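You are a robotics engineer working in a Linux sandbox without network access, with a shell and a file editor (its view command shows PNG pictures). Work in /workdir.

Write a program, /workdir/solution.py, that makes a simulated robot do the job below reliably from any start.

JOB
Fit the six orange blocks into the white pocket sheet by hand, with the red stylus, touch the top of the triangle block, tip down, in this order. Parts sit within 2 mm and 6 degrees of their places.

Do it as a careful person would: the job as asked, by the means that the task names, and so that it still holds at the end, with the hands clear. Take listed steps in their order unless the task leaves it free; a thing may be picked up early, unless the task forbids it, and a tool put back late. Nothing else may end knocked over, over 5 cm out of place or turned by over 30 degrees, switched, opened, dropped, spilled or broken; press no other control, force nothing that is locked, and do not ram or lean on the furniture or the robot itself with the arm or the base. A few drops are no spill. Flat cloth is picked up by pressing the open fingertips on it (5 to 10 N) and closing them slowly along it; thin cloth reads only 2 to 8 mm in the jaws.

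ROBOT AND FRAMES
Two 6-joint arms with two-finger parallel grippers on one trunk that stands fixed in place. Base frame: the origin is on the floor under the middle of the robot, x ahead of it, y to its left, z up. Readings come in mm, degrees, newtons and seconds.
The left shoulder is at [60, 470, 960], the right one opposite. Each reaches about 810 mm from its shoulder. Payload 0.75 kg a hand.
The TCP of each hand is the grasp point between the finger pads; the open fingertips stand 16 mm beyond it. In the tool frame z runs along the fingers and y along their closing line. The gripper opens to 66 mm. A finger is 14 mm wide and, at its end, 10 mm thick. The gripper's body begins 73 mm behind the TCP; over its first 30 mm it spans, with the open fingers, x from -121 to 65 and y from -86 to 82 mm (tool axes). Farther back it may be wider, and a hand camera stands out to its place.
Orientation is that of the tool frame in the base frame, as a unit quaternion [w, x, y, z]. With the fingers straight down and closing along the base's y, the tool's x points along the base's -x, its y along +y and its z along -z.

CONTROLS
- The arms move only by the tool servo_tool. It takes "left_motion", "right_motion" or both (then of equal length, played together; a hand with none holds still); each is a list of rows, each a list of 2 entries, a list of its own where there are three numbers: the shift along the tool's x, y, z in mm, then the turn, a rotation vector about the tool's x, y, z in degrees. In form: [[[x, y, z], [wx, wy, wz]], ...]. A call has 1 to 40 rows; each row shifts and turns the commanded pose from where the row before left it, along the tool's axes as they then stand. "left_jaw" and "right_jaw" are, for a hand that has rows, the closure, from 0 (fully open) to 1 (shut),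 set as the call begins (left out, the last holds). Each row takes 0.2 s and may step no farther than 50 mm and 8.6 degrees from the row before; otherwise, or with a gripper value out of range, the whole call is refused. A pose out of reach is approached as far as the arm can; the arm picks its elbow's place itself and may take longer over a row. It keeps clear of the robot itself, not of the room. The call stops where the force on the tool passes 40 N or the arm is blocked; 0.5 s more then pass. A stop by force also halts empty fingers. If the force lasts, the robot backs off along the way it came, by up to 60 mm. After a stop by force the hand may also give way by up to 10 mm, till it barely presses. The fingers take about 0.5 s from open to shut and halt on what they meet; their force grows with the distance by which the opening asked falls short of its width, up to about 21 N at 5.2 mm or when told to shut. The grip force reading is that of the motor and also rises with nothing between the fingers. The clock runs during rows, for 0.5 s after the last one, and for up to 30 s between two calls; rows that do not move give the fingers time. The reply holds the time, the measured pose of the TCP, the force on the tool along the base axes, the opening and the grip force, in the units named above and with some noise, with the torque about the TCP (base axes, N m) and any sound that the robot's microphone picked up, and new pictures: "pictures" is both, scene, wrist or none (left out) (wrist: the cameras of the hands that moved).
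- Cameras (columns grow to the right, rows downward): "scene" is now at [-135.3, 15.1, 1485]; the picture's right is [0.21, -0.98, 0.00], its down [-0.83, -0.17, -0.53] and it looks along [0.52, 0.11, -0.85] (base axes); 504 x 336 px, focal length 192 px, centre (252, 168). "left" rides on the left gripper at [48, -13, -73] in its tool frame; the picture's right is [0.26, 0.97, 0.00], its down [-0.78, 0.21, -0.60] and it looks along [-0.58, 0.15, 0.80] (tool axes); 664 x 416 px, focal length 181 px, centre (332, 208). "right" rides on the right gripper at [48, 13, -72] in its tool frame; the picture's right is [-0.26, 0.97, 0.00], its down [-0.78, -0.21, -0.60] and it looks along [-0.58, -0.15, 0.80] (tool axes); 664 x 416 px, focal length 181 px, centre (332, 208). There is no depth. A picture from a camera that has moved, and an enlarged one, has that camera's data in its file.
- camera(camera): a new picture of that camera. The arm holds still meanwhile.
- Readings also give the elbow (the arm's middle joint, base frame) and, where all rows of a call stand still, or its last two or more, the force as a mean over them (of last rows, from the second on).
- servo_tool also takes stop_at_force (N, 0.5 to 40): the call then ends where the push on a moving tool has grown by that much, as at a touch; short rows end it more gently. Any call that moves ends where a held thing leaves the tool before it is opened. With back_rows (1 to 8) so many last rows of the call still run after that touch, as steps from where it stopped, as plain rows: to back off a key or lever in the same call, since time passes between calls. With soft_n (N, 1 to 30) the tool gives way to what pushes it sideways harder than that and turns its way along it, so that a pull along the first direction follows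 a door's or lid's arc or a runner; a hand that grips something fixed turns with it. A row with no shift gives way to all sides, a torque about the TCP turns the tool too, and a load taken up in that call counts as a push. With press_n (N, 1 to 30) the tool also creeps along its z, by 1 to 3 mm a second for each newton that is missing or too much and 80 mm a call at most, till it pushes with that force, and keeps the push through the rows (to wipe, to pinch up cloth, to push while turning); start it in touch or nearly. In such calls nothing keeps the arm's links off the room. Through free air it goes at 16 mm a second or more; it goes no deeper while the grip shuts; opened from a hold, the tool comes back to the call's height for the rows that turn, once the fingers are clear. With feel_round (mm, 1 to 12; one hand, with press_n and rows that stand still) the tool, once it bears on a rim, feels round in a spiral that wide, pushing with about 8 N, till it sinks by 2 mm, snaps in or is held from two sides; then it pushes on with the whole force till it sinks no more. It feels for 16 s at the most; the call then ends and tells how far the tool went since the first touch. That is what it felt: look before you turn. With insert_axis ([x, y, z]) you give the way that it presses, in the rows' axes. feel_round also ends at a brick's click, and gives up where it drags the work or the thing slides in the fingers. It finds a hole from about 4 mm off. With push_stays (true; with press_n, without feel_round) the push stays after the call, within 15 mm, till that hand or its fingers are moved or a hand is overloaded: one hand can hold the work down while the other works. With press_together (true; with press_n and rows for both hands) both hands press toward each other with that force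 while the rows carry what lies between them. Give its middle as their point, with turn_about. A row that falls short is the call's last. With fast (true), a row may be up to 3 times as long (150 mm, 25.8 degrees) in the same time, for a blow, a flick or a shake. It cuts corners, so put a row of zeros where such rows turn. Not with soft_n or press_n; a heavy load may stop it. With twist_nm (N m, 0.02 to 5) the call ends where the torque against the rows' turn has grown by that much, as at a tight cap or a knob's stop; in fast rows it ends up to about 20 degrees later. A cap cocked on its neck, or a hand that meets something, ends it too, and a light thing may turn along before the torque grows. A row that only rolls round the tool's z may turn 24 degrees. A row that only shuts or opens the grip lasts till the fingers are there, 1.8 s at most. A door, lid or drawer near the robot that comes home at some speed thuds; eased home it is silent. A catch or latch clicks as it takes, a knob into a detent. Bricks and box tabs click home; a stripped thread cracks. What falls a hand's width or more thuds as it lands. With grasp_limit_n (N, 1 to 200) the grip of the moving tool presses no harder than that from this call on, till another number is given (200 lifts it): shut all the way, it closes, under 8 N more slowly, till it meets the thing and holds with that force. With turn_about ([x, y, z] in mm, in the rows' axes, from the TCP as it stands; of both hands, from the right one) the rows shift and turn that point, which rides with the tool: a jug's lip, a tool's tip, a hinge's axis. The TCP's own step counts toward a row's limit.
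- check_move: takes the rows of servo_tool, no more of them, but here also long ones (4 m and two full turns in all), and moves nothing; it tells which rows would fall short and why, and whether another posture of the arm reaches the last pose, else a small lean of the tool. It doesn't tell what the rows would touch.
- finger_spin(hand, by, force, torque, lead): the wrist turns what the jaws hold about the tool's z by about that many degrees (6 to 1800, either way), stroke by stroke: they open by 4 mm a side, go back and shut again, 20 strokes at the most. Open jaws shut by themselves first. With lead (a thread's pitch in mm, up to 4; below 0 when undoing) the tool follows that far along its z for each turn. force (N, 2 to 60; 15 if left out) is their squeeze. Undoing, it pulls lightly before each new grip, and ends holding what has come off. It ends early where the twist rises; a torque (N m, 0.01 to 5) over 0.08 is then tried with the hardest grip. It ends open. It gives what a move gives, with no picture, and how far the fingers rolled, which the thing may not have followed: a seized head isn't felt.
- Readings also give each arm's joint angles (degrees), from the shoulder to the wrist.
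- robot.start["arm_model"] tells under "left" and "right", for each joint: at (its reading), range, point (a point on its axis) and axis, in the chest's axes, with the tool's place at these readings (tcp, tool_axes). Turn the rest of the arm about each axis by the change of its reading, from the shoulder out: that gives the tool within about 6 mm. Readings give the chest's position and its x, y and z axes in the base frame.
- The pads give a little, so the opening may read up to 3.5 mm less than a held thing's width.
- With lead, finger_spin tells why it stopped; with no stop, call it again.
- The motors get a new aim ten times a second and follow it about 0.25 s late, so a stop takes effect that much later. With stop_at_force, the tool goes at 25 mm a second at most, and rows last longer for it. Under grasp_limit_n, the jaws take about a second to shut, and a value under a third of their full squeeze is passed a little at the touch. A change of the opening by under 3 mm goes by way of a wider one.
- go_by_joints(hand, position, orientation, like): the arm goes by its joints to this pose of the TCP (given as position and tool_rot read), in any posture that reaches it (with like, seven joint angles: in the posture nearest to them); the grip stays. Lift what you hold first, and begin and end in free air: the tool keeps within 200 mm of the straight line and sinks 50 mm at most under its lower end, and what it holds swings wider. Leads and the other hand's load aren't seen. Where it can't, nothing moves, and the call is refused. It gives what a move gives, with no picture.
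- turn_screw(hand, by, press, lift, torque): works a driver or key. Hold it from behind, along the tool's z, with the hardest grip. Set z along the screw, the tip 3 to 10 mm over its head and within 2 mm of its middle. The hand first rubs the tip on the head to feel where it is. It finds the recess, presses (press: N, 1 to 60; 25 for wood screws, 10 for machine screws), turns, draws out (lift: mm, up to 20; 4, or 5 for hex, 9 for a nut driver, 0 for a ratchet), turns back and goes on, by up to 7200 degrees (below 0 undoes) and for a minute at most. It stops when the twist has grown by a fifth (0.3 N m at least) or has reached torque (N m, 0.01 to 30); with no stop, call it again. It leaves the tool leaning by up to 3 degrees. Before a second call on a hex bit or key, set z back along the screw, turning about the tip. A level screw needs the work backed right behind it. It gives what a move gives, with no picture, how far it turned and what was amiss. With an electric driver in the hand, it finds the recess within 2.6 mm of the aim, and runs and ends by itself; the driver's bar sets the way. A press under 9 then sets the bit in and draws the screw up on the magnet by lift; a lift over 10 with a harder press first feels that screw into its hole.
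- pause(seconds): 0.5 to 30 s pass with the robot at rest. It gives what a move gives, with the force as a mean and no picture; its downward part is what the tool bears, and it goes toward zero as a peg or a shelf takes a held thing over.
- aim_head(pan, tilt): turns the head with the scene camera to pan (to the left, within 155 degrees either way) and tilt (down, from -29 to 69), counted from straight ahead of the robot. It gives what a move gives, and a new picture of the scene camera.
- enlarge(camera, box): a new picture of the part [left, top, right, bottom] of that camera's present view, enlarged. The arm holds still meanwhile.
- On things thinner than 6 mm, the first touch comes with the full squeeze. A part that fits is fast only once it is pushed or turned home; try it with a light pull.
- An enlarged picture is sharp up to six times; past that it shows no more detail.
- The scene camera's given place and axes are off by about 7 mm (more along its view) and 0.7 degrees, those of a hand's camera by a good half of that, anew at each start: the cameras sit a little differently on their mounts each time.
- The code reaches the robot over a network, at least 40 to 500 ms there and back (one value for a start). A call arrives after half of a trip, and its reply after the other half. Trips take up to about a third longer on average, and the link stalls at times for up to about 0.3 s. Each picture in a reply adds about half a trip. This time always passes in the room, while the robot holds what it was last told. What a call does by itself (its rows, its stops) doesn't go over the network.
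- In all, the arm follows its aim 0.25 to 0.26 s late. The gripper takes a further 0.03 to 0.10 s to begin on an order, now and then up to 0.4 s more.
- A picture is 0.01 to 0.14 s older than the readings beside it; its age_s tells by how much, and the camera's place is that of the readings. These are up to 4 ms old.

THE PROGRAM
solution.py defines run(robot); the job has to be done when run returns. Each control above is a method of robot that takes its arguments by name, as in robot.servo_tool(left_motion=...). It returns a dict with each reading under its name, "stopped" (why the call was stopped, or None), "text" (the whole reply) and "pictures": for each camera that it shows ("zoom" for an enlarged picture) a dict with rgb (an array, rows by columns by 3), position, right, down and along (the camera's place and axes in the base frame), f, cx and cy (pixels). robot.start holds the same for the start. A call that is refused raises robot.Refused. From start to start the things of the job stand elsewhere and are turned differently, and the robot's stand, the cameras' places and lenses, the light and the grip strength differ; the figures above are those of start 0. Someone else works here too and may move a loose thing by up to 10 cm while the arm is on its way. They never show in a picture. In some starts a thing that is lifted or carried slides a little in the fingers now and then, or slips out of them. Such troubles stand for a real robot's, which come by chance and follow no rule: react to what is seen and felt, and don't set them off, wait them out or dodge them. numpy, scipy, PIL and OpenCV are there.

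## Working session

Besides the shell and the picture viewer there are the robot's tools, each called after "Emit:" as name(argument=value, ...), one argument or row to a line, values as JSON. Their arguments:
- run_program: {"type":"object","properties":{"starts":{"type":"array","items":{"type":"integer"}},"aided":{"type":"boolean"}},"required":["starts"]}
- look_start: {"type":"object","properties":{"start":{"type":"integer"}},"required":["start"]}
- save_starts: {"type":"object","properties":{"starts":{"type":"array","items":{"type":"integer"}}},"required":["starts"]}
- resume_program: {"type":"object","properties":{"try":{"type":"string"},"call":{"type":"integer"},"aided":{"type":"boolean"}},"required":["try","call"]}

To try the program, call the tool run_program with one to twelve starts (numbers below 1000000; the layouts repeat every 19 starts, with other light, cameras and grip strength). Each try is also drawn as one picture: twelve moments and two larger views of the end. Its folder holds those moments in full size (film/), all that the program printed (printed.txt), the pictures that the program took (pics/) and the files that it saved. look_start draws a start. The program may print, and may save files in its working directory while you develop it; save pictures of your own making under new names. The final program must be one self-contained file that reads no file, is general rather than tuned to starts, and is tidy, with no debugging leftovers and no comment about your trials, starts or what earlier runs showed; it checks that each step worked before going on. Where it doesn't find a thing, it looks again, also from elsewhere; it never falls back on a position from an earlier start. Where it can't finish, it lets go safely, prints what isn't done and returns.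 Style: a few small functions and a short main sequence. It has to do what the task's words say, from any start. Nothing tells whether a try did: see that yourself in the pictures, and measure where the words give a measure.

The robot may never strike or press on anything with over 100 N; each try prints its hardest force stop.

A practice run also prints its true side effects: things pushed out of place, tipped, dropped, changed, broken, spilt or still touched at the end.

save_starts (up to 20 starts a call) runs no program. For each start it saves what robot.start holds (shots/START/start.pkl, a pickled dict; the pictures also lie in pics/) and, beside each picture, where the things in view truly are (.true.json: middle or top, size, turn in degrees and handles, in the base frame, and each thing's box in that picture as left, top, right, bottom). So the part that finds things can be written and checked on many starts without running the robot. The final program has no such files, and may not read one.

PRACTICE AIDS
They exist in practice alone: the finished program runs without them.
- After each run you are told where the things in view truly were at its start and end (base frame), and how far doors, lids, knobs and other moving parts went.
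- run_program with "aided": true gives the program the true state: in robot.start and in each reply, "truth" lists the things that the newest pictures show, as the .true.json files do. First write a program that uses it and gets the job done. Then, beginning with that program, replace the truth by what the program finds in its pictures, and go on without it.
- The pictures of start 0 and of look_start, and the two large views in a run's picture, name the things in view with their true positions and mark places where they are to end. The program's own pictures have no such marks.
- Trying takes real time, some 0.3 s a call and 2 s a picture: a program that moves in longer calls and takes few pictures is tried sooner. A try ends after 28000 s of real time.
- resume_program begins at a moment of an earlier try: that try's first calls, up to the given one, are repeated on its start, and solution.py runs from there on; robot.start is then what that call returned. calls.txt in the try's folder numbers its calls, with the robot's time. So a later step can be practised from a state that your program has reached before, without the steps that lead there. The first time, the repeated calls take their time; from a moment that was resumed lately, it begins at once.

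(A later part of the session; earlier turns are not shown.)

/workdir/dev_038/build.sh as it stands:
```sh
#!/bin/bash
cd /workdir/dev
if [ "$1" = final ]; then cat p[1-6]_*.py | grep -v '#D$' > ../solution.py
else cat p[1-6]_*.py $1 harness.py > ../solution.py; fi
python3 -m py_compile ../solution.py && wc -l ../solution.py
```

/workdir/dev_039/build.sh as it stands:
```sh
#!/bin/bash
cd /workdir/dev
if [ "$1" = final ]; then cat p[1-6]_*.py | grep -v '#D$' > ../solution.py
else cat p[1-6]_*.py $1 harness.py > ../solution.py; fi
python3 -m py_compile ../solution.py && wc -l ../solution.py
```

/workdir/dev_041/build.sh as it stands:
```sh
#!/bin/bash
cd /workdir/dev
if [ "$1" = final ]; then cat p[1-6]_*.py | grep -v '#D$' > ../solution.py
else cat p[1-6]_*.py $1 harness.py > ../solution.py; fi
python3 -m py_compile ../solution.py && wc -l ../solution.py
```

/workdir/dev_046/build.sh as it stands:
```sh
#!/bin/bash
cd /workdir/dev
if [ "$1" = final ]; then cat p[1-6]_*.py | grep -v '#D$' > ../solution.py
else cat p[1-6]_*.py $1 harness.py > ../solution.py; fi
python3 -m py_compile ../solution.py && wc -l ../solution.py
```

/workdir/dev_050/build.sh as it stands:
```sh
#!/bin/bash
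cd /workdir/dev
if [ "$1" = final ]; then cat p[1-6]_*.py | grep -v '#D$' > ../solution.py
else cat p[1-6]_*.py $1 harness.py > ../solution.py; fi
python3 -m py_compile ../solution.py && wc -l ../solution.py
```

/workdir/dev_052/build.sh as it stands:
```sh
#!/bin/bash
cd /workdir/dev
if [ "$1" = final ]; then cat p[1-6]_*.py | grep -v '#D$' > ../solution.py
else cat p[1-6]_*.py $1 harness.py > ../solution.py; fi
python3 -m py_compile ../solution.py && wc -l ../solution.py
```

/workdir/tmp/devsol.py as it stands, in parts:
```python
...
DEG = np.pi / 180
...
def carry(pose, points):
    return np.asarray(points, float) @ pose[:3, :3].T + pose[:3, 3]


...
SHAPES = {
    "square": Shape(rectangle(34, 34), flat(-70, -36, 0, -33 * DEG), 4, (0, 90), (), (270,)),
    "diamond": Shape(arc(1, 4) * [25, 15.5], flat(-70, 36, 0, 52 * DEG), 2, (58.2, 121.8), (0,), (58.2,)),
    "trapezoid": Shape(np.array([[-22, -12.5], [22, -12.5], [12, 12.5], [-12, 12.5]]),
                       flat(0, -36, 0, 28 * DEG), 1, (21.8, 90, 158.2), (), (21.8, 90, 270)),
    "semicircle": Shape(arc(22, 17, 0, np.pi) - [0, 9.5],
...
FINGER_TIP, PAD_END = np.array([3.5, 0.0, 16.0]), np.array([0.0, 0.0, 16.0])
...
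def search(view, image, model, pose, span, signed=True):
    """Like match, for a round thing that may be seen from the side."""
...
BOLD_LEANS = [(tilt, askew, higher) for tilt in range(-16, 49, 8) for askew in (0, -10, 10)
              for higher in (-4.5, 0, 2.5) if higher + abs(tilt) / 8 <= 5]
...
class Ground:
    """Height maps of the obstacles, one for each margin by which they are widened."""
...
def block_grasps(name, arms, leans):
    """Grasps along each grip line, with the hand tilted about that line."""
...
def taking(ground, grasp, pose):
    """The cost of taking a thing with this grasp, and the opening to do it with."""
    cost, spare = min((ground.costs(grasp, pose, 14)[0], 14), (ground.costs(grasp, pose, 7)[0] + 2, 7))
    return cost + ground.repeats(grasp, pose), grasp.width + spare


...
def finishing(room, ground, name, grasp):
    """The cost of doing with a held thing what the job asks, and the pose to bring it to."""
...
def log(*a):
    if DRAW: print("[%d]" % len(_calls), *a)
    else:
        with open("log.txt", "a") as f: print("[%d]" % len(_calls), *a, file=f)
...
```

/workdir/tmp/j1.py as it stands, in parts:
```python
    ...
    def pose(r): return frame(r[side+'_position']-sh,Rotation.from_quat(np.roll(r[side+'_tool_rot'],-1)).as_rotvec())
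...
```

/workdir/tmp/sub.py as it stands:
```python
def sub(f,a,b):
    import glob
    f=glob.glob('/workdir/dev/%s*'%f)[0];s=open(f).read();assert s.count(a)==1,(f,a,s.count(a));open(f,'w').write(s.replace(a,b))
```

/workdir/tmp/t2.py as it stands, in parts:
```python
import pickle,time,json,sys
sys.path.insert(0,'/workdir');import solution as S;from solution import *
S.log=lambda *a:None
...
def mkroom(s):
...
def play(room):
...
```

Emit:
run_program(
  starts=[7,1,14,16,10,12],
  aided=true,
)

```text
start 7: the program ran to its end; ended at 451 s after 282 calls; force stops 0; side effects: none; picture: runs/055_start7/film.png
truly, at the start (base frame, mm): square block middle [415.0, -45.0, 763.0], turned -84.0 degrees; triangle block middle [273.0, -14.0, 759.0], turned 29.0 degrees; semicircle block middle [346.0, 19.0, 763.0], turned -78.0 degrees; pentagon block middle [417.0, 19.0, 763.0], turned -95.0 degrees; diamond block middle [345.0, -45.0, 763.0], turned -6.0 degrees; trapezoid block middle [403.0, -213.0, 759.0], turned -138.0 degrees; red stylus middle [524.0, -29.0, 808.0], turned -90.0 degrees; block tray middle [380.0, -45.0, 754.0], turned -90.0 degrees; power switch middle [573.0, -73.0, 805.0], turned to 12.0 degrees (shut -12.0, open 12.0); pocket sheet middle [405.0, 195.0, 756.0], turned -90.0 degrees; stop button rim middle [639.0, -96.0, 854.0], turned to -0.0 degrees (shut 0.0, open 50.0); emergency stop button middle [639.0, -96.0, 854.0], slid to -0.0 (shut 0.0, open 4.0); stylus stand middle [524.0, -29.0, 772.0], turned -90.0 degrees; right latch lever middle [571.0, 5.0, 822.0], turned to -0.0 degrees (shut 0.0, open 110.0); keypad cord middle [632.0, -200.0, 760.0]; capture key middle [636.0, -269.0, 776.0], slid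 to -0.0 (shut 0.0, open 3.0)
truly, at the end (base frame, mm): square block middle [362.0, 265.0, 765.0], turned 57.0 degrees; triangle block middle [429.0, 198.0, 765.0], turned 54.0 degrees; semicircle block middle [435.0, 124.0, 765.0], turned -128.0 degrees; pentagon block middle [364.0, 126.0, 765.0], turned -70.0 degrees; diamond block middle [434.0, 265.0, 765.0], turned -38.0 degrees; trapezoid block middle [362.0, 194.0, 765.0], turned -62.0 degrees; red stylus middle [527.0, -27.0, 808.0], turned -83.0 degrees; left latch lever middle [571.0, 325.0, 822.0], turned to -0.0 degrees (shut 0.0, open 110.0); left latch loop middle [571.0, 325.0, 809.0], turned to 0.0 degrees (shut 0.0, open 170.0); touch pointer middle [585.0, -525.0, 755.0], turned -90.0 degrees; pocket sheet middle [398.0, 195.0, 756.0], turned -90.0 degrees; memory stick middle [644.0, -423.0, 754.0], turned -82.0 degrees
truly, parts that move: power switch turns from -12 (shut) to 12 (open) degrees: 12 at the start, 12 to 12 on the way, 12 at the end; stop button rim turns from 0 (shut) to 50 (open) degrees: -0 at the start, -0 to -0 on the way, -0 at the end; emergency stop button slides from 0 (shut) to 4 (open) mm: -0 at the start, -0 to -0 on the way, -0 at the end; right latch lever turns from 0 (shut) to 110 (open) degrees: -0 at the start, -0 to -0 on the way, -0 at the end; capture key slides from 0 (shut) to 3 (open) mm: -0 at the start, -0 to -0 on the way, -0 at the end; left latch lever turns from 0 (shut) to 110 (open) degrees: -0 at the start, -0 to -0 on the way, -0 at the end; left latch loop turns from 0 (shut) to 170 (open) degrees: 0 at the start, 0 to 0 on the way, 0 at the end; save key slides from 0 (shut) to 3 (open) mm: -0 at the start, -0 to -0 on the way, -0 at the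 end
Trouble: the diamond block is not where it was seen
Done.
real time 490 s, calls 282, pictures 116

start 1: the program ran to its end; ended at 598 s after 346 calls; force stops 0; side effects: none; picture: runs/055_start1/film.png
truly, at the start (base frame, mm): square block middle [482.0, -48.0, 763.0], turned -90.0 degrees; triangle block middle [347.0, -161.0, 759.0], turned -136.0 degrees; semicircle block middle [421.0, 24.0, 763.0], turned -84.0 degrees; pentagon block middle [491.0, 16.0, 763.0], turned -101.0 degrees; diamond block middle [322.0, 22.0, 759.0], turned 108.0 degrees; trapezoid block middle [428.0, -208.0, 759.0], turned 16.0 degrees; red stylus middle [581.0, -42.0, 808.0], turned -100.0 degrees; pocket sheet middle [455.0, 195.0, 756.0], turned -90.0 degrees; block tray middle [448.0, -44.0, 754.0], turned -96.0 degrees; carrying handle middle [619.0, 165.0, 789.0], turned to -0.0 degrees (shut 0.0, open 90.0); right latch lever middle [621.0, 5.0, 822.0], turned to -0.0 degrees (shut 0.0, open 110.0); right latch loop middle [621.0, 5.0, 809.0], turned to 0.0 degrees (shut 0.0, open 170.0); stylus stand middle [581.0, -42.0, 772.0], turned -100.0 degrees; left latch lever middle [621.0, 325.0, 822.0], turned to -0.0 degrees (shut 0.0, open 110.0); left latch loop middle [621.0, 325.0, 809.0], turned to 0.0 degrees (shut 0.0, open 170.0); power switch middle [623.0, -73.0, 805.0], turned to 12.0 degrees (shut -12.0, open 12.0)
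truly, at the end (base frame, mm): square block middle [421.0, 263.0, 765.0], turned -33.0 degrees; triangle block middle [499.0, 196.0, 765.0], turned -66.0 degrees; semicircle block middle [495.0, 122.0, 765.0], turned -128.0 degrees; pentagon block middle [424.0, 124.0, 765.0], turned -70.0 degrees; diamond block middle [494.0, 264.0, 765.0], turned 142.0 degrees; trapezoid block middle [422.0, 193.0, 765.0], turned -62.0 degrees; red stylus middle [581.0, -40.0, 808.0], turned -99.0 degrees; left latch lever middle [621.0, 325.0, 822.0], turned to -0.0 degrees (shut 0.0, open 110.0); left latch loop middle [621.0, 325.0, 809.0], turned to 0.0 degrees (shut 0.0, open 170.0); pocket sheet middle [458.0, 193.0, 756.0], turned -90.0 degrees; touch pointer middle [635.0, -525.0, 755.0], turned -90.0 degrees
truly, parts that move: carrying handle turns from 0 (shut) to 90 (open) degrees: -0 at the start, -0 to -0 on the way, -0 at the end; right latch lever turns from 0 (shut) to 110 (open) degrees: -0 at the start, -0 to -0 on the way, -0 at the end; right latch loop turns from 0 (shut) to 170 (open) degrees: 0 at the start, 0 to 0 on the way, 0 at the end; left latch lever turns from 0 (shut) to 110 (open) degrees: -0 at the start, -0 to -0 on the way, -0 at the end; left latch loop turns from 0 (shut) to 170 (open) degrees: 0 at the start, 0 to 0 on the way, 0 at the end; power switch turns from -12 (shut) to 12 (open) degrees: 12 at the start, 12 to 12 on the way, 12 at the end; stop button rim turns from 0 (shut) to 50 (open) degrees: -0 at the start, -0 to -0 on the way, -0 at the end; emergency stop button slides from 0 (shut) to 4 (open) mm: -0 at the start, -0 to -0 on the way, -0 at the end
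Done.
real time 610 s, calls 346, pictures 133

start 14: the program ran to its end; ended at 565 s after 296 calls; force stops 0; side effects: block semicircle is still touched; picture: runs/055_start14/film.png
truly, at the start (base frame, mm): square block middle [465.0, -195.0, 763.0], turned -84.0 degrees; triangle block middle [409.0, -221.0, 763.0], turned -83.0 degrees; semicircle block middle [332.0, -100.0, 759.0], turned 91.0 degrees; pentagon block middle [436.0, -129.0, 763.0], turned 33.0 degrees; diamond block middle [334.0, -185.0, 759.0], turned 96.0 degrees; trapezoid block middle [547.0, -306.0, 759.0], turned -171.0 degrees; red stylus middle [563.0, -204.0, 808.0], turned -88.0 degrees; pocket sheet middle [455.0, 45.0, 756.0], turned -90.0 degrees; carrying handle middle [619.0, 15.0, 789.0], turned to -0.0 degrees (shut 0.0, open 90.0); left latch lever middle [621.0, 175.0, 822.0], turned to -0.0 degrees (shut 0.0, open 110.0); block tray middle [430.0, -195.0, 754.0], turned -90.0 degrees; left latch loop middle [621.0, 175.0, 809.0], turned to 0.0 degrees (shut 0.0, open 170.0); right latch lever middle [621.0, -145.0, 822.0], turned to -0.0 degrees (shut 0.0, open 110.0); power switch middle [623.0, -223.0, 805.0], turned to 12.0 degrees (shut -12.0, open 12.0); stylus stand middle [563.0, -204.0, 772.0], turned -88.0 degrees; stop button rim middle [689.0, -246.0, 854.0], turned to -0.0 degrees (shut 0.0, open 50.0)
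truly, at the end (base frame, mm): square block middle [422.0, 118.0, 765.0], turned -124.0 degrees; triangle block middle [487.0, 49.0, 765.0], turned 53.0 degrees; pentagon block middle [419.0, -20.0, 765.0], turned 1.0 degrees; diamond block middle [494.0, 116.0, 765.0], turned 141.0 degrees; trapezoid block middle [420.0, 48.0, 765.0], turned -63.0 degrees; red stylus middle [563.0, -204.0, 808.0], turned -88.0 degrees; block tray middle [430.0, -195.0, 754.0], turned -90.0 degrees
truly, parts that move: carrying handle turns from 0 (shut) to 90 (open) degrees: -0 at the start, -0 to -0 on the way, -0 at the end; left latch lever turns from 0 (shut) to 110 (open) degrees: -0 at the start, -0 to -0 on the way, -0 at the end; left latch loop turns from 0 (shut) to 170 (open) degrees: 0 at the start, 0 to 0 on the way, 0 at the end; right latch lever turns from 0 (shut) to 110 (open) degrees: -0 at the start, -0 to -0 on the way, -0 at the end; power switch turns from -12 (shut) to 12 (open) degrees: 12 at the start, 12 to 12 on the way, 12 at the end; stop button rim turns from 0 (shut) to 50 (open) degrees: -0 at the start, -0 to -0 on the way, -0 at the end; emergency stop button slides from 0 (shut) to 4 (open) mm: -0 at the start, -0 to -0 on the way, -0 at the end; capture key slides from 0 (shut) to 3 (open) mm: -0 at the start, -0 to -0 on the way, -0 at the end
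Trouble: the right arm fell short: stopped in row 19 (right hand): the held thing left the tool; the commanded pose is now the measured one
Trouble: nothing that is left can be seen and reached
Not done: fit the semicircle block, touch the triangle block
real time 590 s, calls 296, pictures 124

start 16: the program ran to its end; ended at 492 s after 298 calls; force stops 0; side effects: none; picture: runs/055_start16/film.png
truly, at the start (base frame, mm): square block middle [370.0, -104.0, 763.0], turned -64.0 degrees; triangle block middle [257.0, -147.0, 759.0], turned 34.0 degrees; semicircle block middle [222.0, -24.0, 759.0], turned 37.0 degrees; pentagon block middle [322.0, 39.0, 763.0], turned -165.0 degrees; diamond block middle [300.0, -33.0, 763.0], turned -7.0 degrees; trapezoid block middle [468.0, -187.0, 759.0], turned -172.0 degrees; red stylus middle [474.0, -47.0, 808.0], turned -69.0 degrees; pocket sheet middle [355.0, 195.0, 756.0], turned -90.0 degrees; stop button rim middle [589.0, -96.0, 854.0], turned to -0.0 degrees (shut 0.0, open 50.0); power switch middle [523.0, -73.0, 805.0], turned to 12.0 degrees (shut -12.0, open 12.0); carrying handle middle [519.0, 165.0, 789.0], turned to -0.0 degrees (shut 0.0, open 90.0); block tray middle [335.0, -33.0, 754.0], turned -91.0 degrees; stylus stand middle [474.0, -47.0, 772.0], turned -69.0 degrees; right latch lever middle [521.0, 5.0, 822.0], turned to -0.0 degrees (shut 0.0, open 110.0); capture key middle [586.0, -269.0, 776.0], slid to -0.0 (shut 0.0, open 3.0); left latch lever middle [521.0, 325.0, 822.0], turned to -0.0 degrees (shut 0.0, open 110.0)
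truly, at the end (base frame, mm): square block middle [312.0, 264.0, 765.0], turned -123.0 degrees; triangle block middle [381.0, 199.0, 765.0], turned 55.0 degrees; semicircle block middle [386.0, 124.0, 765.0], turned -128.0 degrees; pentagon block middle [314.0, 123.0, 765.0], turned -142.0 degrees; diamond block middle [384.0, 265.0, 765.0], turned -38.0 degrees; trapezoid block middle [313.0, 195.0, 765.0], turned -62.0 degrees; red stylus middle [476.0, -48.0, 808.0], turned -73.0 degrees; left latch lever middle [521.0, 325.0, 822.0], turned to -0.0 degrees (shut 0.0, open 110.0); left latch loop middle [521.0, 325.0, 809.0], turned to 0.0 degrees (shut 0.0, open 170.0); touch pointer middle [535.0, -525.0, 755.0], turned -90.0 degrees; pocket sheet middle [349.0, 195.0, 756.0], turned -90.0 degrees; memory stick middle [594.0, -423.0, 754.0], turned -82.0 degrees; vision keypad middle [600.0, -320.0, 762.0], turned -90.0 degrees; carrying handle middle [519.0, 165.0, 789.0], turned to -0.0 degrees (shut 0.0, open 90.0)
truly, parts that move: stop button rim turns from 0 (shut) to 50 (open) degrees: -0 at the start, -0 to -0 on the way, -0 at the end; power switch turns from -12 (shut) to 12 (open) degrees: 12 at the start, 12 to 12 on the way, 12 at the end; carrying handle turns from 0 (shut) to 90 (open) degrees: -0 at the start, -0 to -0 on the way, -0 at the end; right latch lever turns from 0 (shut) to 110 (open) degrees: -0 at the start, -0 to -0 on the way, -0 at the end; capture key slides from 0 (shut) to 3 (open) mm: -0 at the start, -0 to -0 on the way, -0 at the end; left latch lever turns from 0 (shut) to 110 (open) degrees: -0 at the start, -0 to -0 on the way, -0 at the end; left latch loop turns from 0 (shut) to 170 (open) degrees: 0 at the start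, 0 to 0 on the way, 0 at the end; save key slides from 0 (shut) to 3 (open) mm: -0 at the start, -0 to -0 on the way, -0 at the end
Done.
real time 523 s, calls 298, pictures 122

start 10: the program ran to its end; ended at 585 s after 325 calls; force stops 0; side effects: none; picture: runs/055_start10/film.png
truly, at the start (base frame, mm): square block middle [343.0, -83.0, 763.0], turned -82.0 degrees; triangle block middle [266.0, -272.0, 759.0], turned 46.0 degrees; semicircle block middle [272.0, -22.0, 763.0], turned -76.0 degrees; pentagon block middle [342.0, -19.0, 763.0], turned -93.0 degrees; diamond block middle [253.0, -137.0, 763.0], turned 79.0 degrees; trapezoid block middle [432.0, -195.0, 759.0], turned 128.0 degrees; red stylus middle [478.0, -82.0, 808.0], turned -93.0 degrees; stop button rim middle [589.0, -146.0, 854.0], turned to -0.0 degrees (shut 0.0, open 50.0); power switch middle [523.0, -123.0, 805.0], turned to 12.0 degrees (shut -12.0, open 12.0); pocket sheet middle [355.0, 145.0, 756.0], turned -90.0 degrees; capture key middle [586.0, -319.0, 776.0], slid to -0.0 (shut 0.0, open 3.0); carrying handle middle [519.0, 115.0, 789.0], turned to -0.0 degrees (shut 0.0, open 90.0); teach key middle [586.0, -353.0, 776.0], slid to -0.0 (shut 0.0, open 3.0); keypad cord middle [582.0, -250.0, 760.0]; right latch lever middle [521.0, -45.0, 822.0], turned to -0.0 degrees (shut 0.0, open 110.0); calibrate key middle [586.0, -387.0, 776.0], slid to -0.0 (shut 0.0, open 3.0)
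truly, at the end (base frame, mm): square block middle [311.0, 216.0, 765.0], turned -123.0 degrees; triangle block middle [379.0, 149.0, 765.0], turned 54.0 degrees; semicircle block middle [383.0, 74.0, 765.0], turned -128.0 degrees; pentagon block middle [313.0, 77.0, 765.0], turned -70.0 degrees; diamond block middle [384.0, 216.0, 765.0], turned 142.0 degrees; trapezoid block middle [311.0, 146.0, 765.0], turned -62.0 degrees; red stylus middle [478.0, -82.0, 808.0], turned -103.0 degrees; left latch lever middle [521.0, 275.0, 822.0], turned to -0.0 degrees (shut 0.0, open 110.0); touch pointer middle [535.0, -575.0, 755.0], turned -90.0 degrees; save key middle [586.0, -421.0, 776.0], slid to -0.0 (shut 0.0, open 3.0); calibrate key middle [586.0, -387.0, 776.0], slid to -0.0 (shut 0.0, open 3.0); teach key middle [586.0, -353.0, 776.0], slid to -0.0 (shut 0.0, open 3.0); memory stick middle [594.0, -473.0, 754.0], turned -82.0 degrees; capture key middle [586.0, -319.0, 776.0], slid to -0.0 (shut 0.0, open 3.0); vision keypad middle [600.0, -370.0, 762.0], turned -90.0 degrees; pocket sheet middle [347.0, 146.0, 756.0], turned -90.0 degrees
truly, parts that move: stop button rim turns from 0 (shut) to 50 (open) degrees: -0 at the start, -0 to -0 on the way, -0 at the end; power switch turns from -12 (shut) to 12 (open) degrees: 12 at the start, 12 to 12 on the way, 12 at the end; capture key slides from 0 (shut) to 3 (open) mm: -0 at the start, -0 to -0 on the way, -0 at the end; carrying handle turns from 0 (shut) to 90 (open) degrees: -0 at the start, -0 to -0 on the way, -0 at the end; teach key slides from 0 (shut) to 3 (open) mm: -0 at the start, -0 to -0 on the way, -0 at the end; right latch lever turns from 0 (shut) to 110 (open) degrees: -0 at the start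, -0 to -0 on the way, -0 at the end; calibrate key slides from 0 (shut) to 3 (open) mm: -0 at the start, -0 to -0 on the way, -0 at the end; right latch loop turns from 0 (shut) to 170 (open) degrees: 0 at the start, 0 to 0 on the way, 0 at the end
Trouble: the diamond block is not where it was seen
Done.
real time 601 s, calls 325, pictures 137

start 12: the program ran to its end; ended at 406 s after 260 calls; force stops 0; side effects: none; picture: runs/055_start12/film.png
truly, at the start (base frame, mm): square block middle [465.0, -45.0, 763.0], turned -84.0 degrees; triangle block middle [325.0, -140.0, 759.0], turned 9.0 degrees; semicircle block middle [412.0, 12.0, 763.0], turned 83.0 degrees; pentagon block middle [467.0, 19.0, 763.0], turned -95.0 degrees; diamond block middle [333.0, -26.0, 759.0], turned 38.0 degrees; trapezoid block middle [463.0, -165.0, 759.0], turned 39.0 degrees; red stylus middle [562.0, 12.0, 808.0], turned -96.0 degrees; block tray middle [430.0, -45.0, 754.0], turned -90.0 degrees; stylus stand middle [562.0, 12.0, 772.0], turned -96.0 degrees; power switch middle [623.0, -73.0, 805.0], turned to 12.0 degrees (shut -12.0, open 12.0); right latch lever middle [621.0, 5.0, 822.0], turned to -0.0 degrees (shut 0.0, open 110.0); right latch loop middle [621.0, 5.0, 809.0], turned to 0.0 degrees (shut 0.0, open 170.0); stop button rim middle [689.0, -96.0, 854.0], turned to -0.0 degrees (shut 0.0, open 50.0); emergency stop button middle [689.0, -96.0, 854.0], slid to -0.0 (shut 0.0, open 4.0); pocket sheet middle [455.0, 195.0, 756.0], turned -90.0 degrees; keypad cord middle [682.0, -200.0, 760.0]
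truly, at the end (base frame, mm): square block middle [422.0, 268.0, 765.0], turned 57.0 degrees; triangle block middle [490.0, 201.0, 765.0], turned 54.0 degrees; semicircle block middle [495.0, 126.0, 765.0], turned -128.0 degrees; pentagon block middle [424.0, 128.0, 765.0], turned -70.0 degrees; diamond block middle [494.0, 268.0, 765.0], turned -38.0 degrees; trapezoid block middle [422.0, 198.0, 765.0], turned -62.0 degrees; red stylus middle [564.0, 13.0, 808.0], turned -97.0 degrees; left latch lever middle [621.0, 325.0, 822.0], turned to -0.0 degrees (shut 0.0, open 110.0); pocket sheet middle [458.0, 198.0, 756.0], turned -90.0 degrees; touch pointer middle [635.0, -525.0, 755.0], turned -90.0 degrees
truly, parts that move: power switch turns from -12 (shut) to 12 (open) degrees: 12 at the start, 12 to 12 on the way, 12 at the end; right latch lever turns from 0 (shut) to 110 (open) degrees: -0 at the start, -0 to -0 on the way, -0 at the end; right latch loop turns from 0 (shut) to 170 (open) degrees: 0 at the start, 0 to 0 on the way, 0 at the end; stop button rim turns from 0 (shut) to 50 (open) degrees: -0 at the start, -0 to -0 on the way, -0 at the end; emergency stop button slides from 0 (shut) to 4 (open) mm: -0 at the start, -0 to -0 on the way, -0 at the end; left latch lever turns from 0 (shut) to 110 (open) degrees: -0 at the start, -0 to -0 on the way, -0 at the end; carrying handle turns from 0 (shut) to 90 (open) degrees: -0 at the start, -0 to -0 on the way, -0 at the end; left latch loop turns from 0 (shut) to 170 (open) degrees: 0 at the start, 0 to 0 on the way, 0 at the end
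Done.
real time 444 s, calls 260, pictures 107
```

```bash
cd /workdir; cp tmp/final_b.py solution.py; n=$(grep -n "PLAN semi" runs/055_start14/log.txt | tail -1 | cut -d: -f1); sed -n "$n,\$p" runs/055_start14/log.txt | grep -v "sits\|stance" | cut -c1-150 | head -48; grep -n "PLAN" runs/055_start14/log.txt | cut -c1-90
```

```text
[253] PLAN semicircle right cost 15.1 tilt 0 [379.57  12.21 766.11] relay lean 0
[256]   see semicircle 1.00 [ 0.3   0.31 -0.17] [-0.11 -0.   -0.4 ]
[257]    settle 1.35 0.73 [-0.03  0.29 -0.39 -0.05  0.14 -0.21]
[258]   see semicircle 0.90 [0.01 0.05 0.47] [-0.09 -0.01  0.05]
[259]    settle 0.19 0.37 [-0.01  0.09 -0.27  0.04  0.37 -0.07]
[260]   sunk [ 0.13 -0.29 -0.11]
[261]   gripped gap 42.2 of 43.6 [-0.09 -0.69 -0.42]
[262]   held semicircle 0.98 gap 42.2 [-1.05 -0.32  0.27 -0.    0.01 -0.11]
[264] STOPPED stopped in row 19 (right hand): the held thing left the tool; the commanded pose is now the measured one
[264] LAG [  1.23   9.82 -20.92   0.13  10.03 -57.06] [ 56.72  58.9   54.83  -2.05  67.42 -36.29]
[265] TROUBLE the right arm fell short: stopped in row 19 (right hand): the held thing left the tool; the commanded pose is now the measured one
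[271] sheet share 1.00
[271]   tray 1.52 [ 433.01 -195.4   754.11]
[272]   lying 0.65 [ 696.66 -240.82  761.73] [-0.96  0.26  0.01]
[272]   lying 0.55 [ 590.79 -211.45  761.42] [ 0.96 -0.27  0.03]
[272]   stylus 0.78 [ 566.9  -204.45  761.89] [0. 0. 1.]
[272] survey: sheet [457.93  46.41 766.11] -90.59 seated ['diamond', 'pentagon', 'square', 'trapezoid', 'triangle'] loose []
[272] LOOKOUT [ 400.   -100.    754.11]
[275]   calib right share 0.88 [0.88 0.88 0.88] [-0.59  1.95 -1.26] [-0.12  0.1  -0.04]
[278] LOOKOUT [400.   100.   754.11]
[281]   calib left share 0.96 [0.96 0.96 0.96] [ 0.83 -1.48 -0.11] [-0.1  -0.16  0.05]
[284] LOOKOUT [ 400.   -350.    754.11]
[287]   calib right share 0.81 [0.81 0.81 0.81] [-1.01  1.06 -0.88] [0.04 0.08 0.04]
[290] LOOKOUT [400.   350.   754.11]
[293]   calib left share 0.89 [0.89 0.89 0.89] [ 1.04 -1.11  0.37] [-0.1  -0.09 -0.02]
[296] TROUBLE nothing that is left can be seen and reached
34:[32] PLAN pentagon right cost 0.2 tilt 0 [420.92 -25.77 760.1 ]  lean 0
69:[64] PLAN triangle right cost 5.5 tilt 24 [492.73  44.33 760.1 ]  lean 0
101:[94] PLAN square right cost 4.9 tilt 0 [377.98   9.32 766.1 ] relay lean 0
130:[119] PLAN square left cost 0.2 tilt 0 [419.78 114.4  760.1 ]  lean 0
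160:[146] PLAN trapezoid right cost 5.1 tilt 8 [377.64   9.6  766.1 ] relay lean 0
192:[170] PLAN trapezoid left cost 0.3 tilt 0 [419.54  44.73 760.1 ]  lean 0
222:[196] PLAN diamond right cost 7.8 tilt 0 [378.94   3.72 766.1 ] relay lean 0
249:[219] PLAN diamond left cost 2.0 tilt 0 [494.61 116.31 760.1 ]  lean 0
286:[253] PLAN semicircle right cost 15.1 tilt 0 [379.57  12.21 766.11] relay lean 0
```

View /workdir/runs/055_start14/film.png

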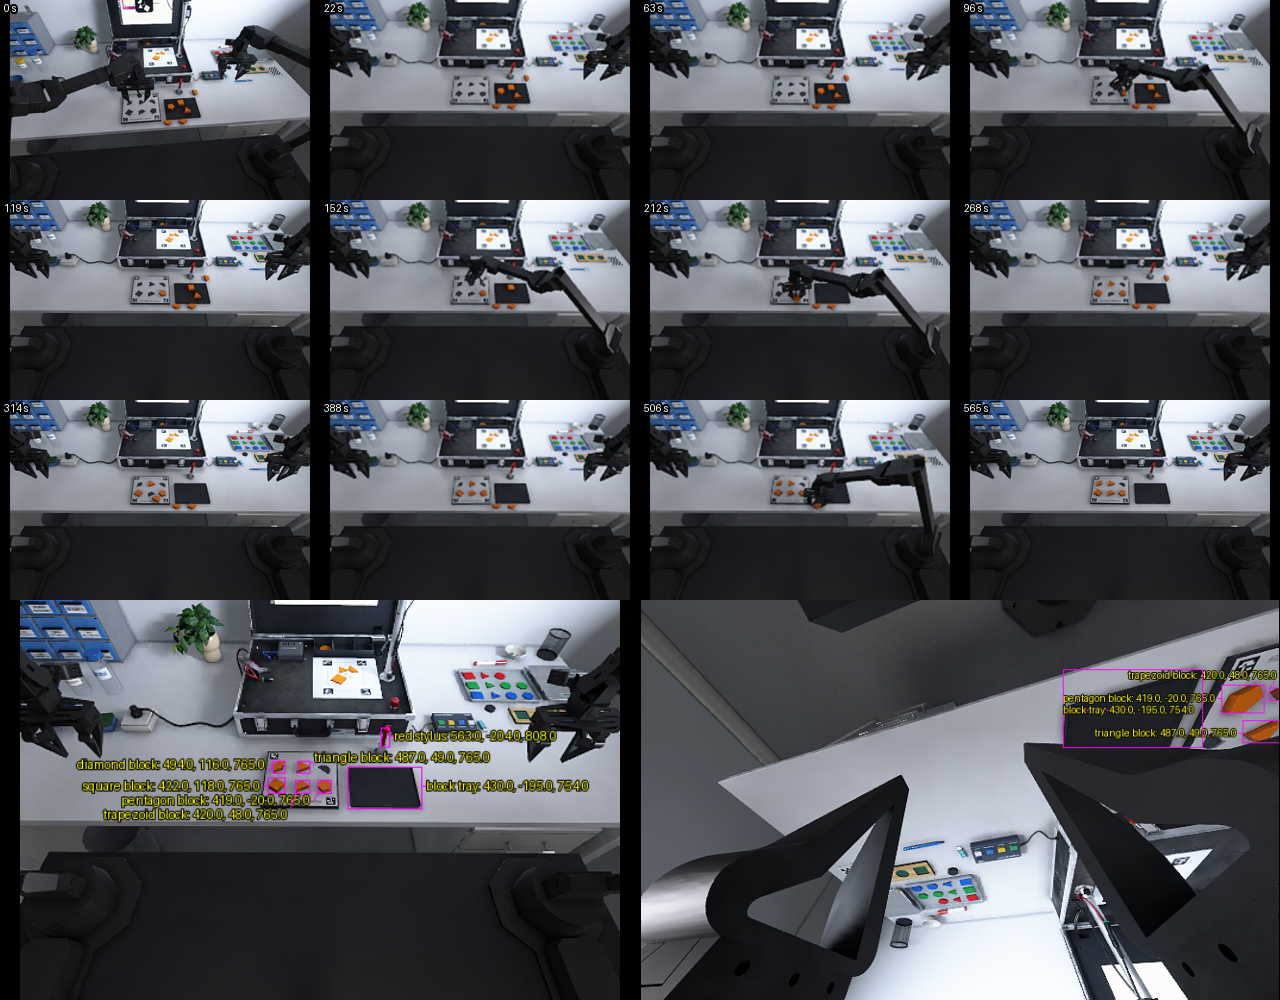

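```bash
cd /workdir; cat > tmp/corner.py <<'E'
import sys,re,glob,os,numpy as np,collections
rows=[]
for d in sorted(glob.glob('/workdir/runs/0*')):
    if not os.path.exists(d+'/log.txt') or int(os.path.basename(d)[:3])<27:continue
    cur=None
    for l in open(d+'/log.txt'):
        if 'PLAN' in l:
            w=l.split();cur=dict(run=d[-11:].strip('/'),n=w[0],name=w[2],arm=w[3][0],cost=float(w[5]),tilt=w[7],relay='relay' in l,width=None,out='ok',lay=int(d.split('start')[1])%19);rows.append(cur)
        elif cur and 'gripped' in l:cur['width']=float(l.split()[5]);cur['gap']=float(l.split()[3])
        elif cur and 'TROUBLE' in l and cur['out']=='ok':cur['out']=l.split('TROUBLE')[1].strip()
        elif 'survey' in l:cur=None
T=collections.defaultdict(collections.Counter)
for r in rows:
    if r['width'] is None or 'practice' in r['out'] or r['out']=='lost':continue
    k='ok' if r['out']=='ok' else 'slip' if 'left the tool' in r['out'] or 'not in the fingers' in r['out'] else 'close' if 'did not close' in r['out'] else 'other'
    T[r['name'],r['width']][k]+=1
for k in sorted(T):print(k,dict(T[k]))
for r in rows:
    if r['name']=='semicircle' and r['width']==43.6 or r['name']=='diamond' and r['width']==50:print(r['run'],'L%d'%r['lay'],r['n'],r['name'][:4],r['arm'],r['tilt'],r['cost'],'relay'*r['relay'],r['gap'],r['out'][:60])
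E
python3 tmp/corner.py; cat > tmp/ab.py <<'E'
import sys,re,glob,numpy as np
R={'old':[],'new':[]}
for d in sorted(glob.glob('/workdir/runs/%s*'%sys.argv[1])):
    last=None;mode=None
    for l in open(d+'/log.txt'):
        if 'MODE' in l:mode=l.split()[2];pr=[];rm=[]
        if mode and '  room' in l:rm.append(float(l.split()[2]))
        m=re.search(r'pressed (\S+) \[ *(\S+) +(\S+) +(\S+)',l)
        if m and mode:pr.append(float(m[4]))
        m=re.search(r'survey: sheet \[ *(\S+) +(\S+)',l)
        if m:
            p=np.array([float(m[1]),float(m[2])])
            if mode and pr:R[mode].append((rm[-1],len(pr),pr[-1],np.linalg.norm(p-last)))
            last=p;mode=None
for k,v in R.items():print(k,len(v),'creep mean %.2f presses %.2f'%(np.mean([r[3] for r in v]),np.mean([r[1] for r in v])),' '.join('%.1f/%d/%.1f:%.1f'%r for r in sorted(v)))
E
python3 tmp/ab.py 055
```

```text
('diamond', 18.0) {'ok': 2}
('diamond', 26.3) {'other': 4, 'ok': 143, 'slip': 3, 'close': 1}
('diamond', 50.0) {'ok': 2}
('pentagon', 18.0) {'ok': 8}
('pentagon', 38.0) {'other': 12, 'close': 1, 'ok': 111, 'slip': 1}
('semicircle', 18.0) {'ok': 52, 'slip': 3, 'other': 2}
('semicircle', 22.0) {'ok': 93, 'slip': 1}
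('semicircle', 43.6) {'slip': 3, 'ok': 10, 'close': 1}
('square', 18.0) {'ok': 4}
('square', 34.0) {'ok': 174, 'other': 8, 'close': 3}
('stylus', 12.5) {'ok': 95, 'close': 1, 'slip': 1}
('trapezoid', 18.0) {'ok': 3}
('trapezoid', 25.0) {'ok': 67, 'other': 2}
('trapezoid', 40.9) {'ok': 116, 'other': 5, 'slip': 2, 'close': 1}
('triangle', 18.0) {'ok': 4}
('triangle', 35.2) {'other': 2, 'ok': 65, 'slip': 1}
('triangle', 35.3) {'ok': 102, 'slip': 4, 'close': 1}
029_start32 L13 [325] semi l 16 15.4  41.9 the left arm fell short: stopped in row 4 (left hand): the h
029_start36 L17 [370] semi l 24 18.6  42.0 ok
034_start51 L13 [231] semi l 8 12.7  42.3 ok
034_start55 L17 [297] semi l 24 18.4  42.4 ok
041_start70 L13 [209] semi l 0 13.3  42.1 ok
041_start71 L14 [228] diam r 0 7.8 relay 48.7 ok
041_start74 L17 [294] semi l 24 18.8  42.2 ok
041_start80 L4 [242] semi r 8 14.0  42.1 ok
043_start93 L17 [304] semi l 24 18.4  42.0 the semicircle is not in the fingers
043_start93 L17 [331] semi l 24 21.9  42.2 ok
045_start93 L17 [74] semi r 0 25.8 relay 42.3 ok
050_start17 L17 [369] semi l 24 19.8  42.3 ok
052_start17 L17 [383] semi l 24 18.8  0.0 the fingers did not close as planned
052_start17 L17 [400] semi r 0 25.4 relay 42.6 ok
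055_start14 L14 [196] diam r 0 7.8 relay 48.4 ok
055_start14 L14 [253] semi r 0 15.1 relay 42.2 the right arm fell short: stopped in row 19 (right hand): th
old 18 creep mean 1.72 presses 1.17 -1.0/1/0.5:4.4 -0.8/1/0.2:3.5 -0.7/1/0.8:1.8 -0.4/2/-0.0:0.3 -0.1/1/-0.3:0.5 -0.0/1/-0.7:0.3 0.0/1/0.6:4.9 0.1/1/0.7:2.9 0.2/1/-0.5:4.6 0.3/1/-0.9:1.4 0.5/1/-0.3:2.6 0.8/1/-1.0:2.7 1.1/1/-0.7:0.3 1.5/1/-0.7:0.0 2.1/2/3.7:0.6 2.3/1/-1.3:0.0 2.4/1/-1.3:0.0 2.5/2/-0.8:0.1
new 17 creep mean 1.35 presses 1.18 -1.0/1/1.1:2.1 -1.0/1/1.3:4.9 -0.9/1/1.8:0.0 -0.8/2/4.1:0.8 -0.5/1/0.8:0.0 -0.5/1/0.9:4.8 -0.1/1/0.3:5.1 -0.1/1/0.8:3.4 0.2/1/-0.1:0.1 0.5/1/-0.5:0.3 0.6/2/3.8:0.1 0.8/1/-0.1:0.0 1.1/1/-0.7:0.8 1.7/1/-1.0:0.1 2.1/2/3.4:0.3 2.5/1/-0.8:0.0 2.5/1/-0.6:0.0
```

```bash
cd /workdir; cat > tmp/mk.sh <<'E'
#!/bin/bash
cd /workdir/dev; cat p[1-6]_*.py harness.py > ../tmp/devsol.py; python3 -m py_compile ../tmp/devsol.py
E
chmod +x tmp/mk.sh; tmp/mk.sh; cd tmp; sed -i "s/^sys.path.insert(0,'\/workdir');import solution as S;from solution import \*/import devsol as S;from devsol import */" t2.py; cat > k21.py <<'E'
from t2 import *
SHAPES['semicircle']=SHAPES['semicircle']._replace(corner_grips=())
for s in map(int,sys.argv[1:]):
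    room=mkroom(s);print(s,' '.join(play(room)),flush=True)
    for seated in (0,1):
        room=mkroom(s)
        if seated:
            for o in SHAPES:
                if o!='semicircle':room.seated.add(o);del room.loose[o]
        g=Ground(room,'semicircle');gs=block_grasps('semicircle',room.arms,BOLD_LEANS)
        d=lambda q:'%s t%d z%.1f'%(q.arm.side[0],round(np.arccos(-q.pose[2,2])/DEG),carry(q.pose,PAD_END)[2])
        print('  seated',seated,'finish',[(round(float(c),1),t) for c,t in sorted((finishing(room,g,'semicircle',q)[0],d(q)) for q in gs)[:3]],
          'take',[(round(float(c),1),t) for c,t in sorted((taking(g,q,room.loose['semicircle'])[0],d(q)) for q in gs)[:3]],flush=True)
E
python3 k21.py 4 13 14 & python3 k21.py 17 18 > k21b.txt; wait; cat k21b.txt
```

```text
4 pen:r0(0) tra:r8(2) tri:r24(5) dia:l24(6) squ:r0>(5) squ:l0(0) sem:r8(7) sty:r32(1)
  seated 0 finish [(0.3, 'r t8 z10.0'), (0.4, 'l t0 z9.0'), (0.5, 'l t0 z9.0')] take [(4.1, 'r t0 z11.5'), (4.4, 'r t8 z12.5'), (4.4, 'r t8 z12.5')]
  seated 1 finish [(0.3, 'r t8 z10.0'), (0.4, 'l t0 z9.0'), (0.5, 'l t0 z9.0')] take [(4.1, 'r t0 z11.5'), (4.4, 'r t8 z12.5'), (4.4, 'r t8 z12.5')]
13 pen:r8(1) dia:l8(1) squ:l16(3) tra:r24(5) tri:r8>(5) tri:l0(0) sem:l0(6) sty:r36(1)
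  seated 0 finish [(0.4, 'l t0 z9.0'), (0.5, 'l t0 z9.0'), (0.6, 'l t8 z10.0')] take [(2.5, 'r t0 z11.5'), (2.7, 'l t0 z11.5'), (2.8, 'r t8 z12.5')]
  seated 1 finish [(0.4, 'l t0 z9.0'), (0.5, 'l t0 z9.0'), (0.6, 'l t8 z10.0')] take [(2.5, 'r t0 z11.5'), (2.7, 'l t0 z11.5'), (2.8, 'r t8 z12.5')]
14 pen:r0(0) tri:r24(5) tra:r8>(5) tra:l0(0) squ:r8>(5) squ:l0(0) sem:r16(7) dia:r16>(11) dia:l0(0) sty:r28(1)
  seated 0 finish [(1.0, 'r t16 z10.9'), (1.5, 'r t8 z10.0'), (2.3, 'r t24 z11.8')] take [(2.7, 'r t0 z11.5'), (2.9, 'r t8 z12.5'), (3.0, 'r t8 z12.5')]
  seated 1 finish [(1.0, 'r t16 z10.9'), (1.5, 'r t8 z10.0'), (2.3, 'r t24 z11.8')] take [(2.7, 'r t0 z11.5'), (2.9, 'r t8 z12.5'), (3.0, 'r t8 z12.5')]
17 pen:l24(6) tri:r0>(7) tri:l16(2) squ:r8>(8) squ:l16(5) dia:r0>(7) dia:l16(2) tra:r24>(12) tra:l24(5) sem:r0>(24) sem:r40(14) sty:l60(10)
  seated 0 finish [(7.3, 'r t40 z13.5'), (12.5, 'r t40 z13.5'), (inf, 'l t0 z11.5')] take [(2.7, 'r t0 z11.5'), (2.9, 'r t8 z12.5'), (3.0, 'r t8 z12.5')]
  seated 1 finish [(7.3, 'r t40 z13.5'), (12.5, 'r t40 z13.5'), (inf, 'l t0 z11.5')] take [(2.7, 'r t0 z11.5'), (2.9, 'r t8 z12.5'), (3.0, 'r t8 z12.5')]
18 pen:r16(3) dia:r16>(7) dia:l0(0) tra:r16>(8) tra:l0(1) squ:r16>(8) squ:l0(0) sem:r32(9) tri:r16>(9) tri:l8(2) sty:r48(3)
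  seated 0 finish [(4.1, 'r t32 z12.7'), (6.6, 'r t40 z13.5'), (9.0, 'r t32 z12.7')] take [(-4.2, 'r t0 z4.5'), (-4.0, 'r t8 z5.5'), (-3.9, 'r t8 z5.5')]
  seated 1 finish [(4.1, 'r t32 z12.7'), (6.6, 'r t40 z13.5'), (9.0, 'r t32 z12.7')] take [(-4.2, 'r t0 z4.5'), (-4.0, 'r t8 z5.5'), (-3.9, 'r t8 z5.5')]
```

```bash
cd /workdir/tmp; python3 - <<'E'
from sub import sub
sub('p5','''    """Grasps along each grip line, with the hand tilted about that line."""
''','''    """Grasps along each grip line, with the hand tilted about that line.
    Between corners a block is easily squeezed out, so those are a last resort."""
''')
sub('p5','[(angle, 6) for angle in shape.corner_grips]','[(angle, 24) for angle in shape.corner_grips]')
E
./mk.sh; (python3 t2.py $(seq 0 9) > t2c.txt & python3 t2.py $(seq 10 18) > t2d.txt; wait); diff <(cat t2a.txt t2b.txt | sed 's/ [0-9]*s$//') <(cat t2c.txt t2d.txt | sed 's/ [0-9]*s$//') | grep '^>'; cd ..; dev/build.sh
```

```text
> 4 sx 355 min 228 pen:r0(0) tra:r8(2) tri:r24(5) dia:l24(6) squ:r0>(5) squ:l0(0) sem:r8(7) sty:r32(1)
> 13 sx 355 min 240 pen:r8(1) dia:l8(1) squ:l16(3) tra:r24(5) tri:r8>(5) tri:l0(0) sem:l0(6) sty:r36(1)
> 17 sx 505 min 380 pen:l24(6) tri:r0>(7) tri:l16(2) squ:r8>(8) squ:l16(5) dia:r0>(7) dia:l16(2) tra:r24>(12) tra:l24(5) sem:r0>(24) sem:r40(14) sty:l60(10)
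1571 ../solution.py
```

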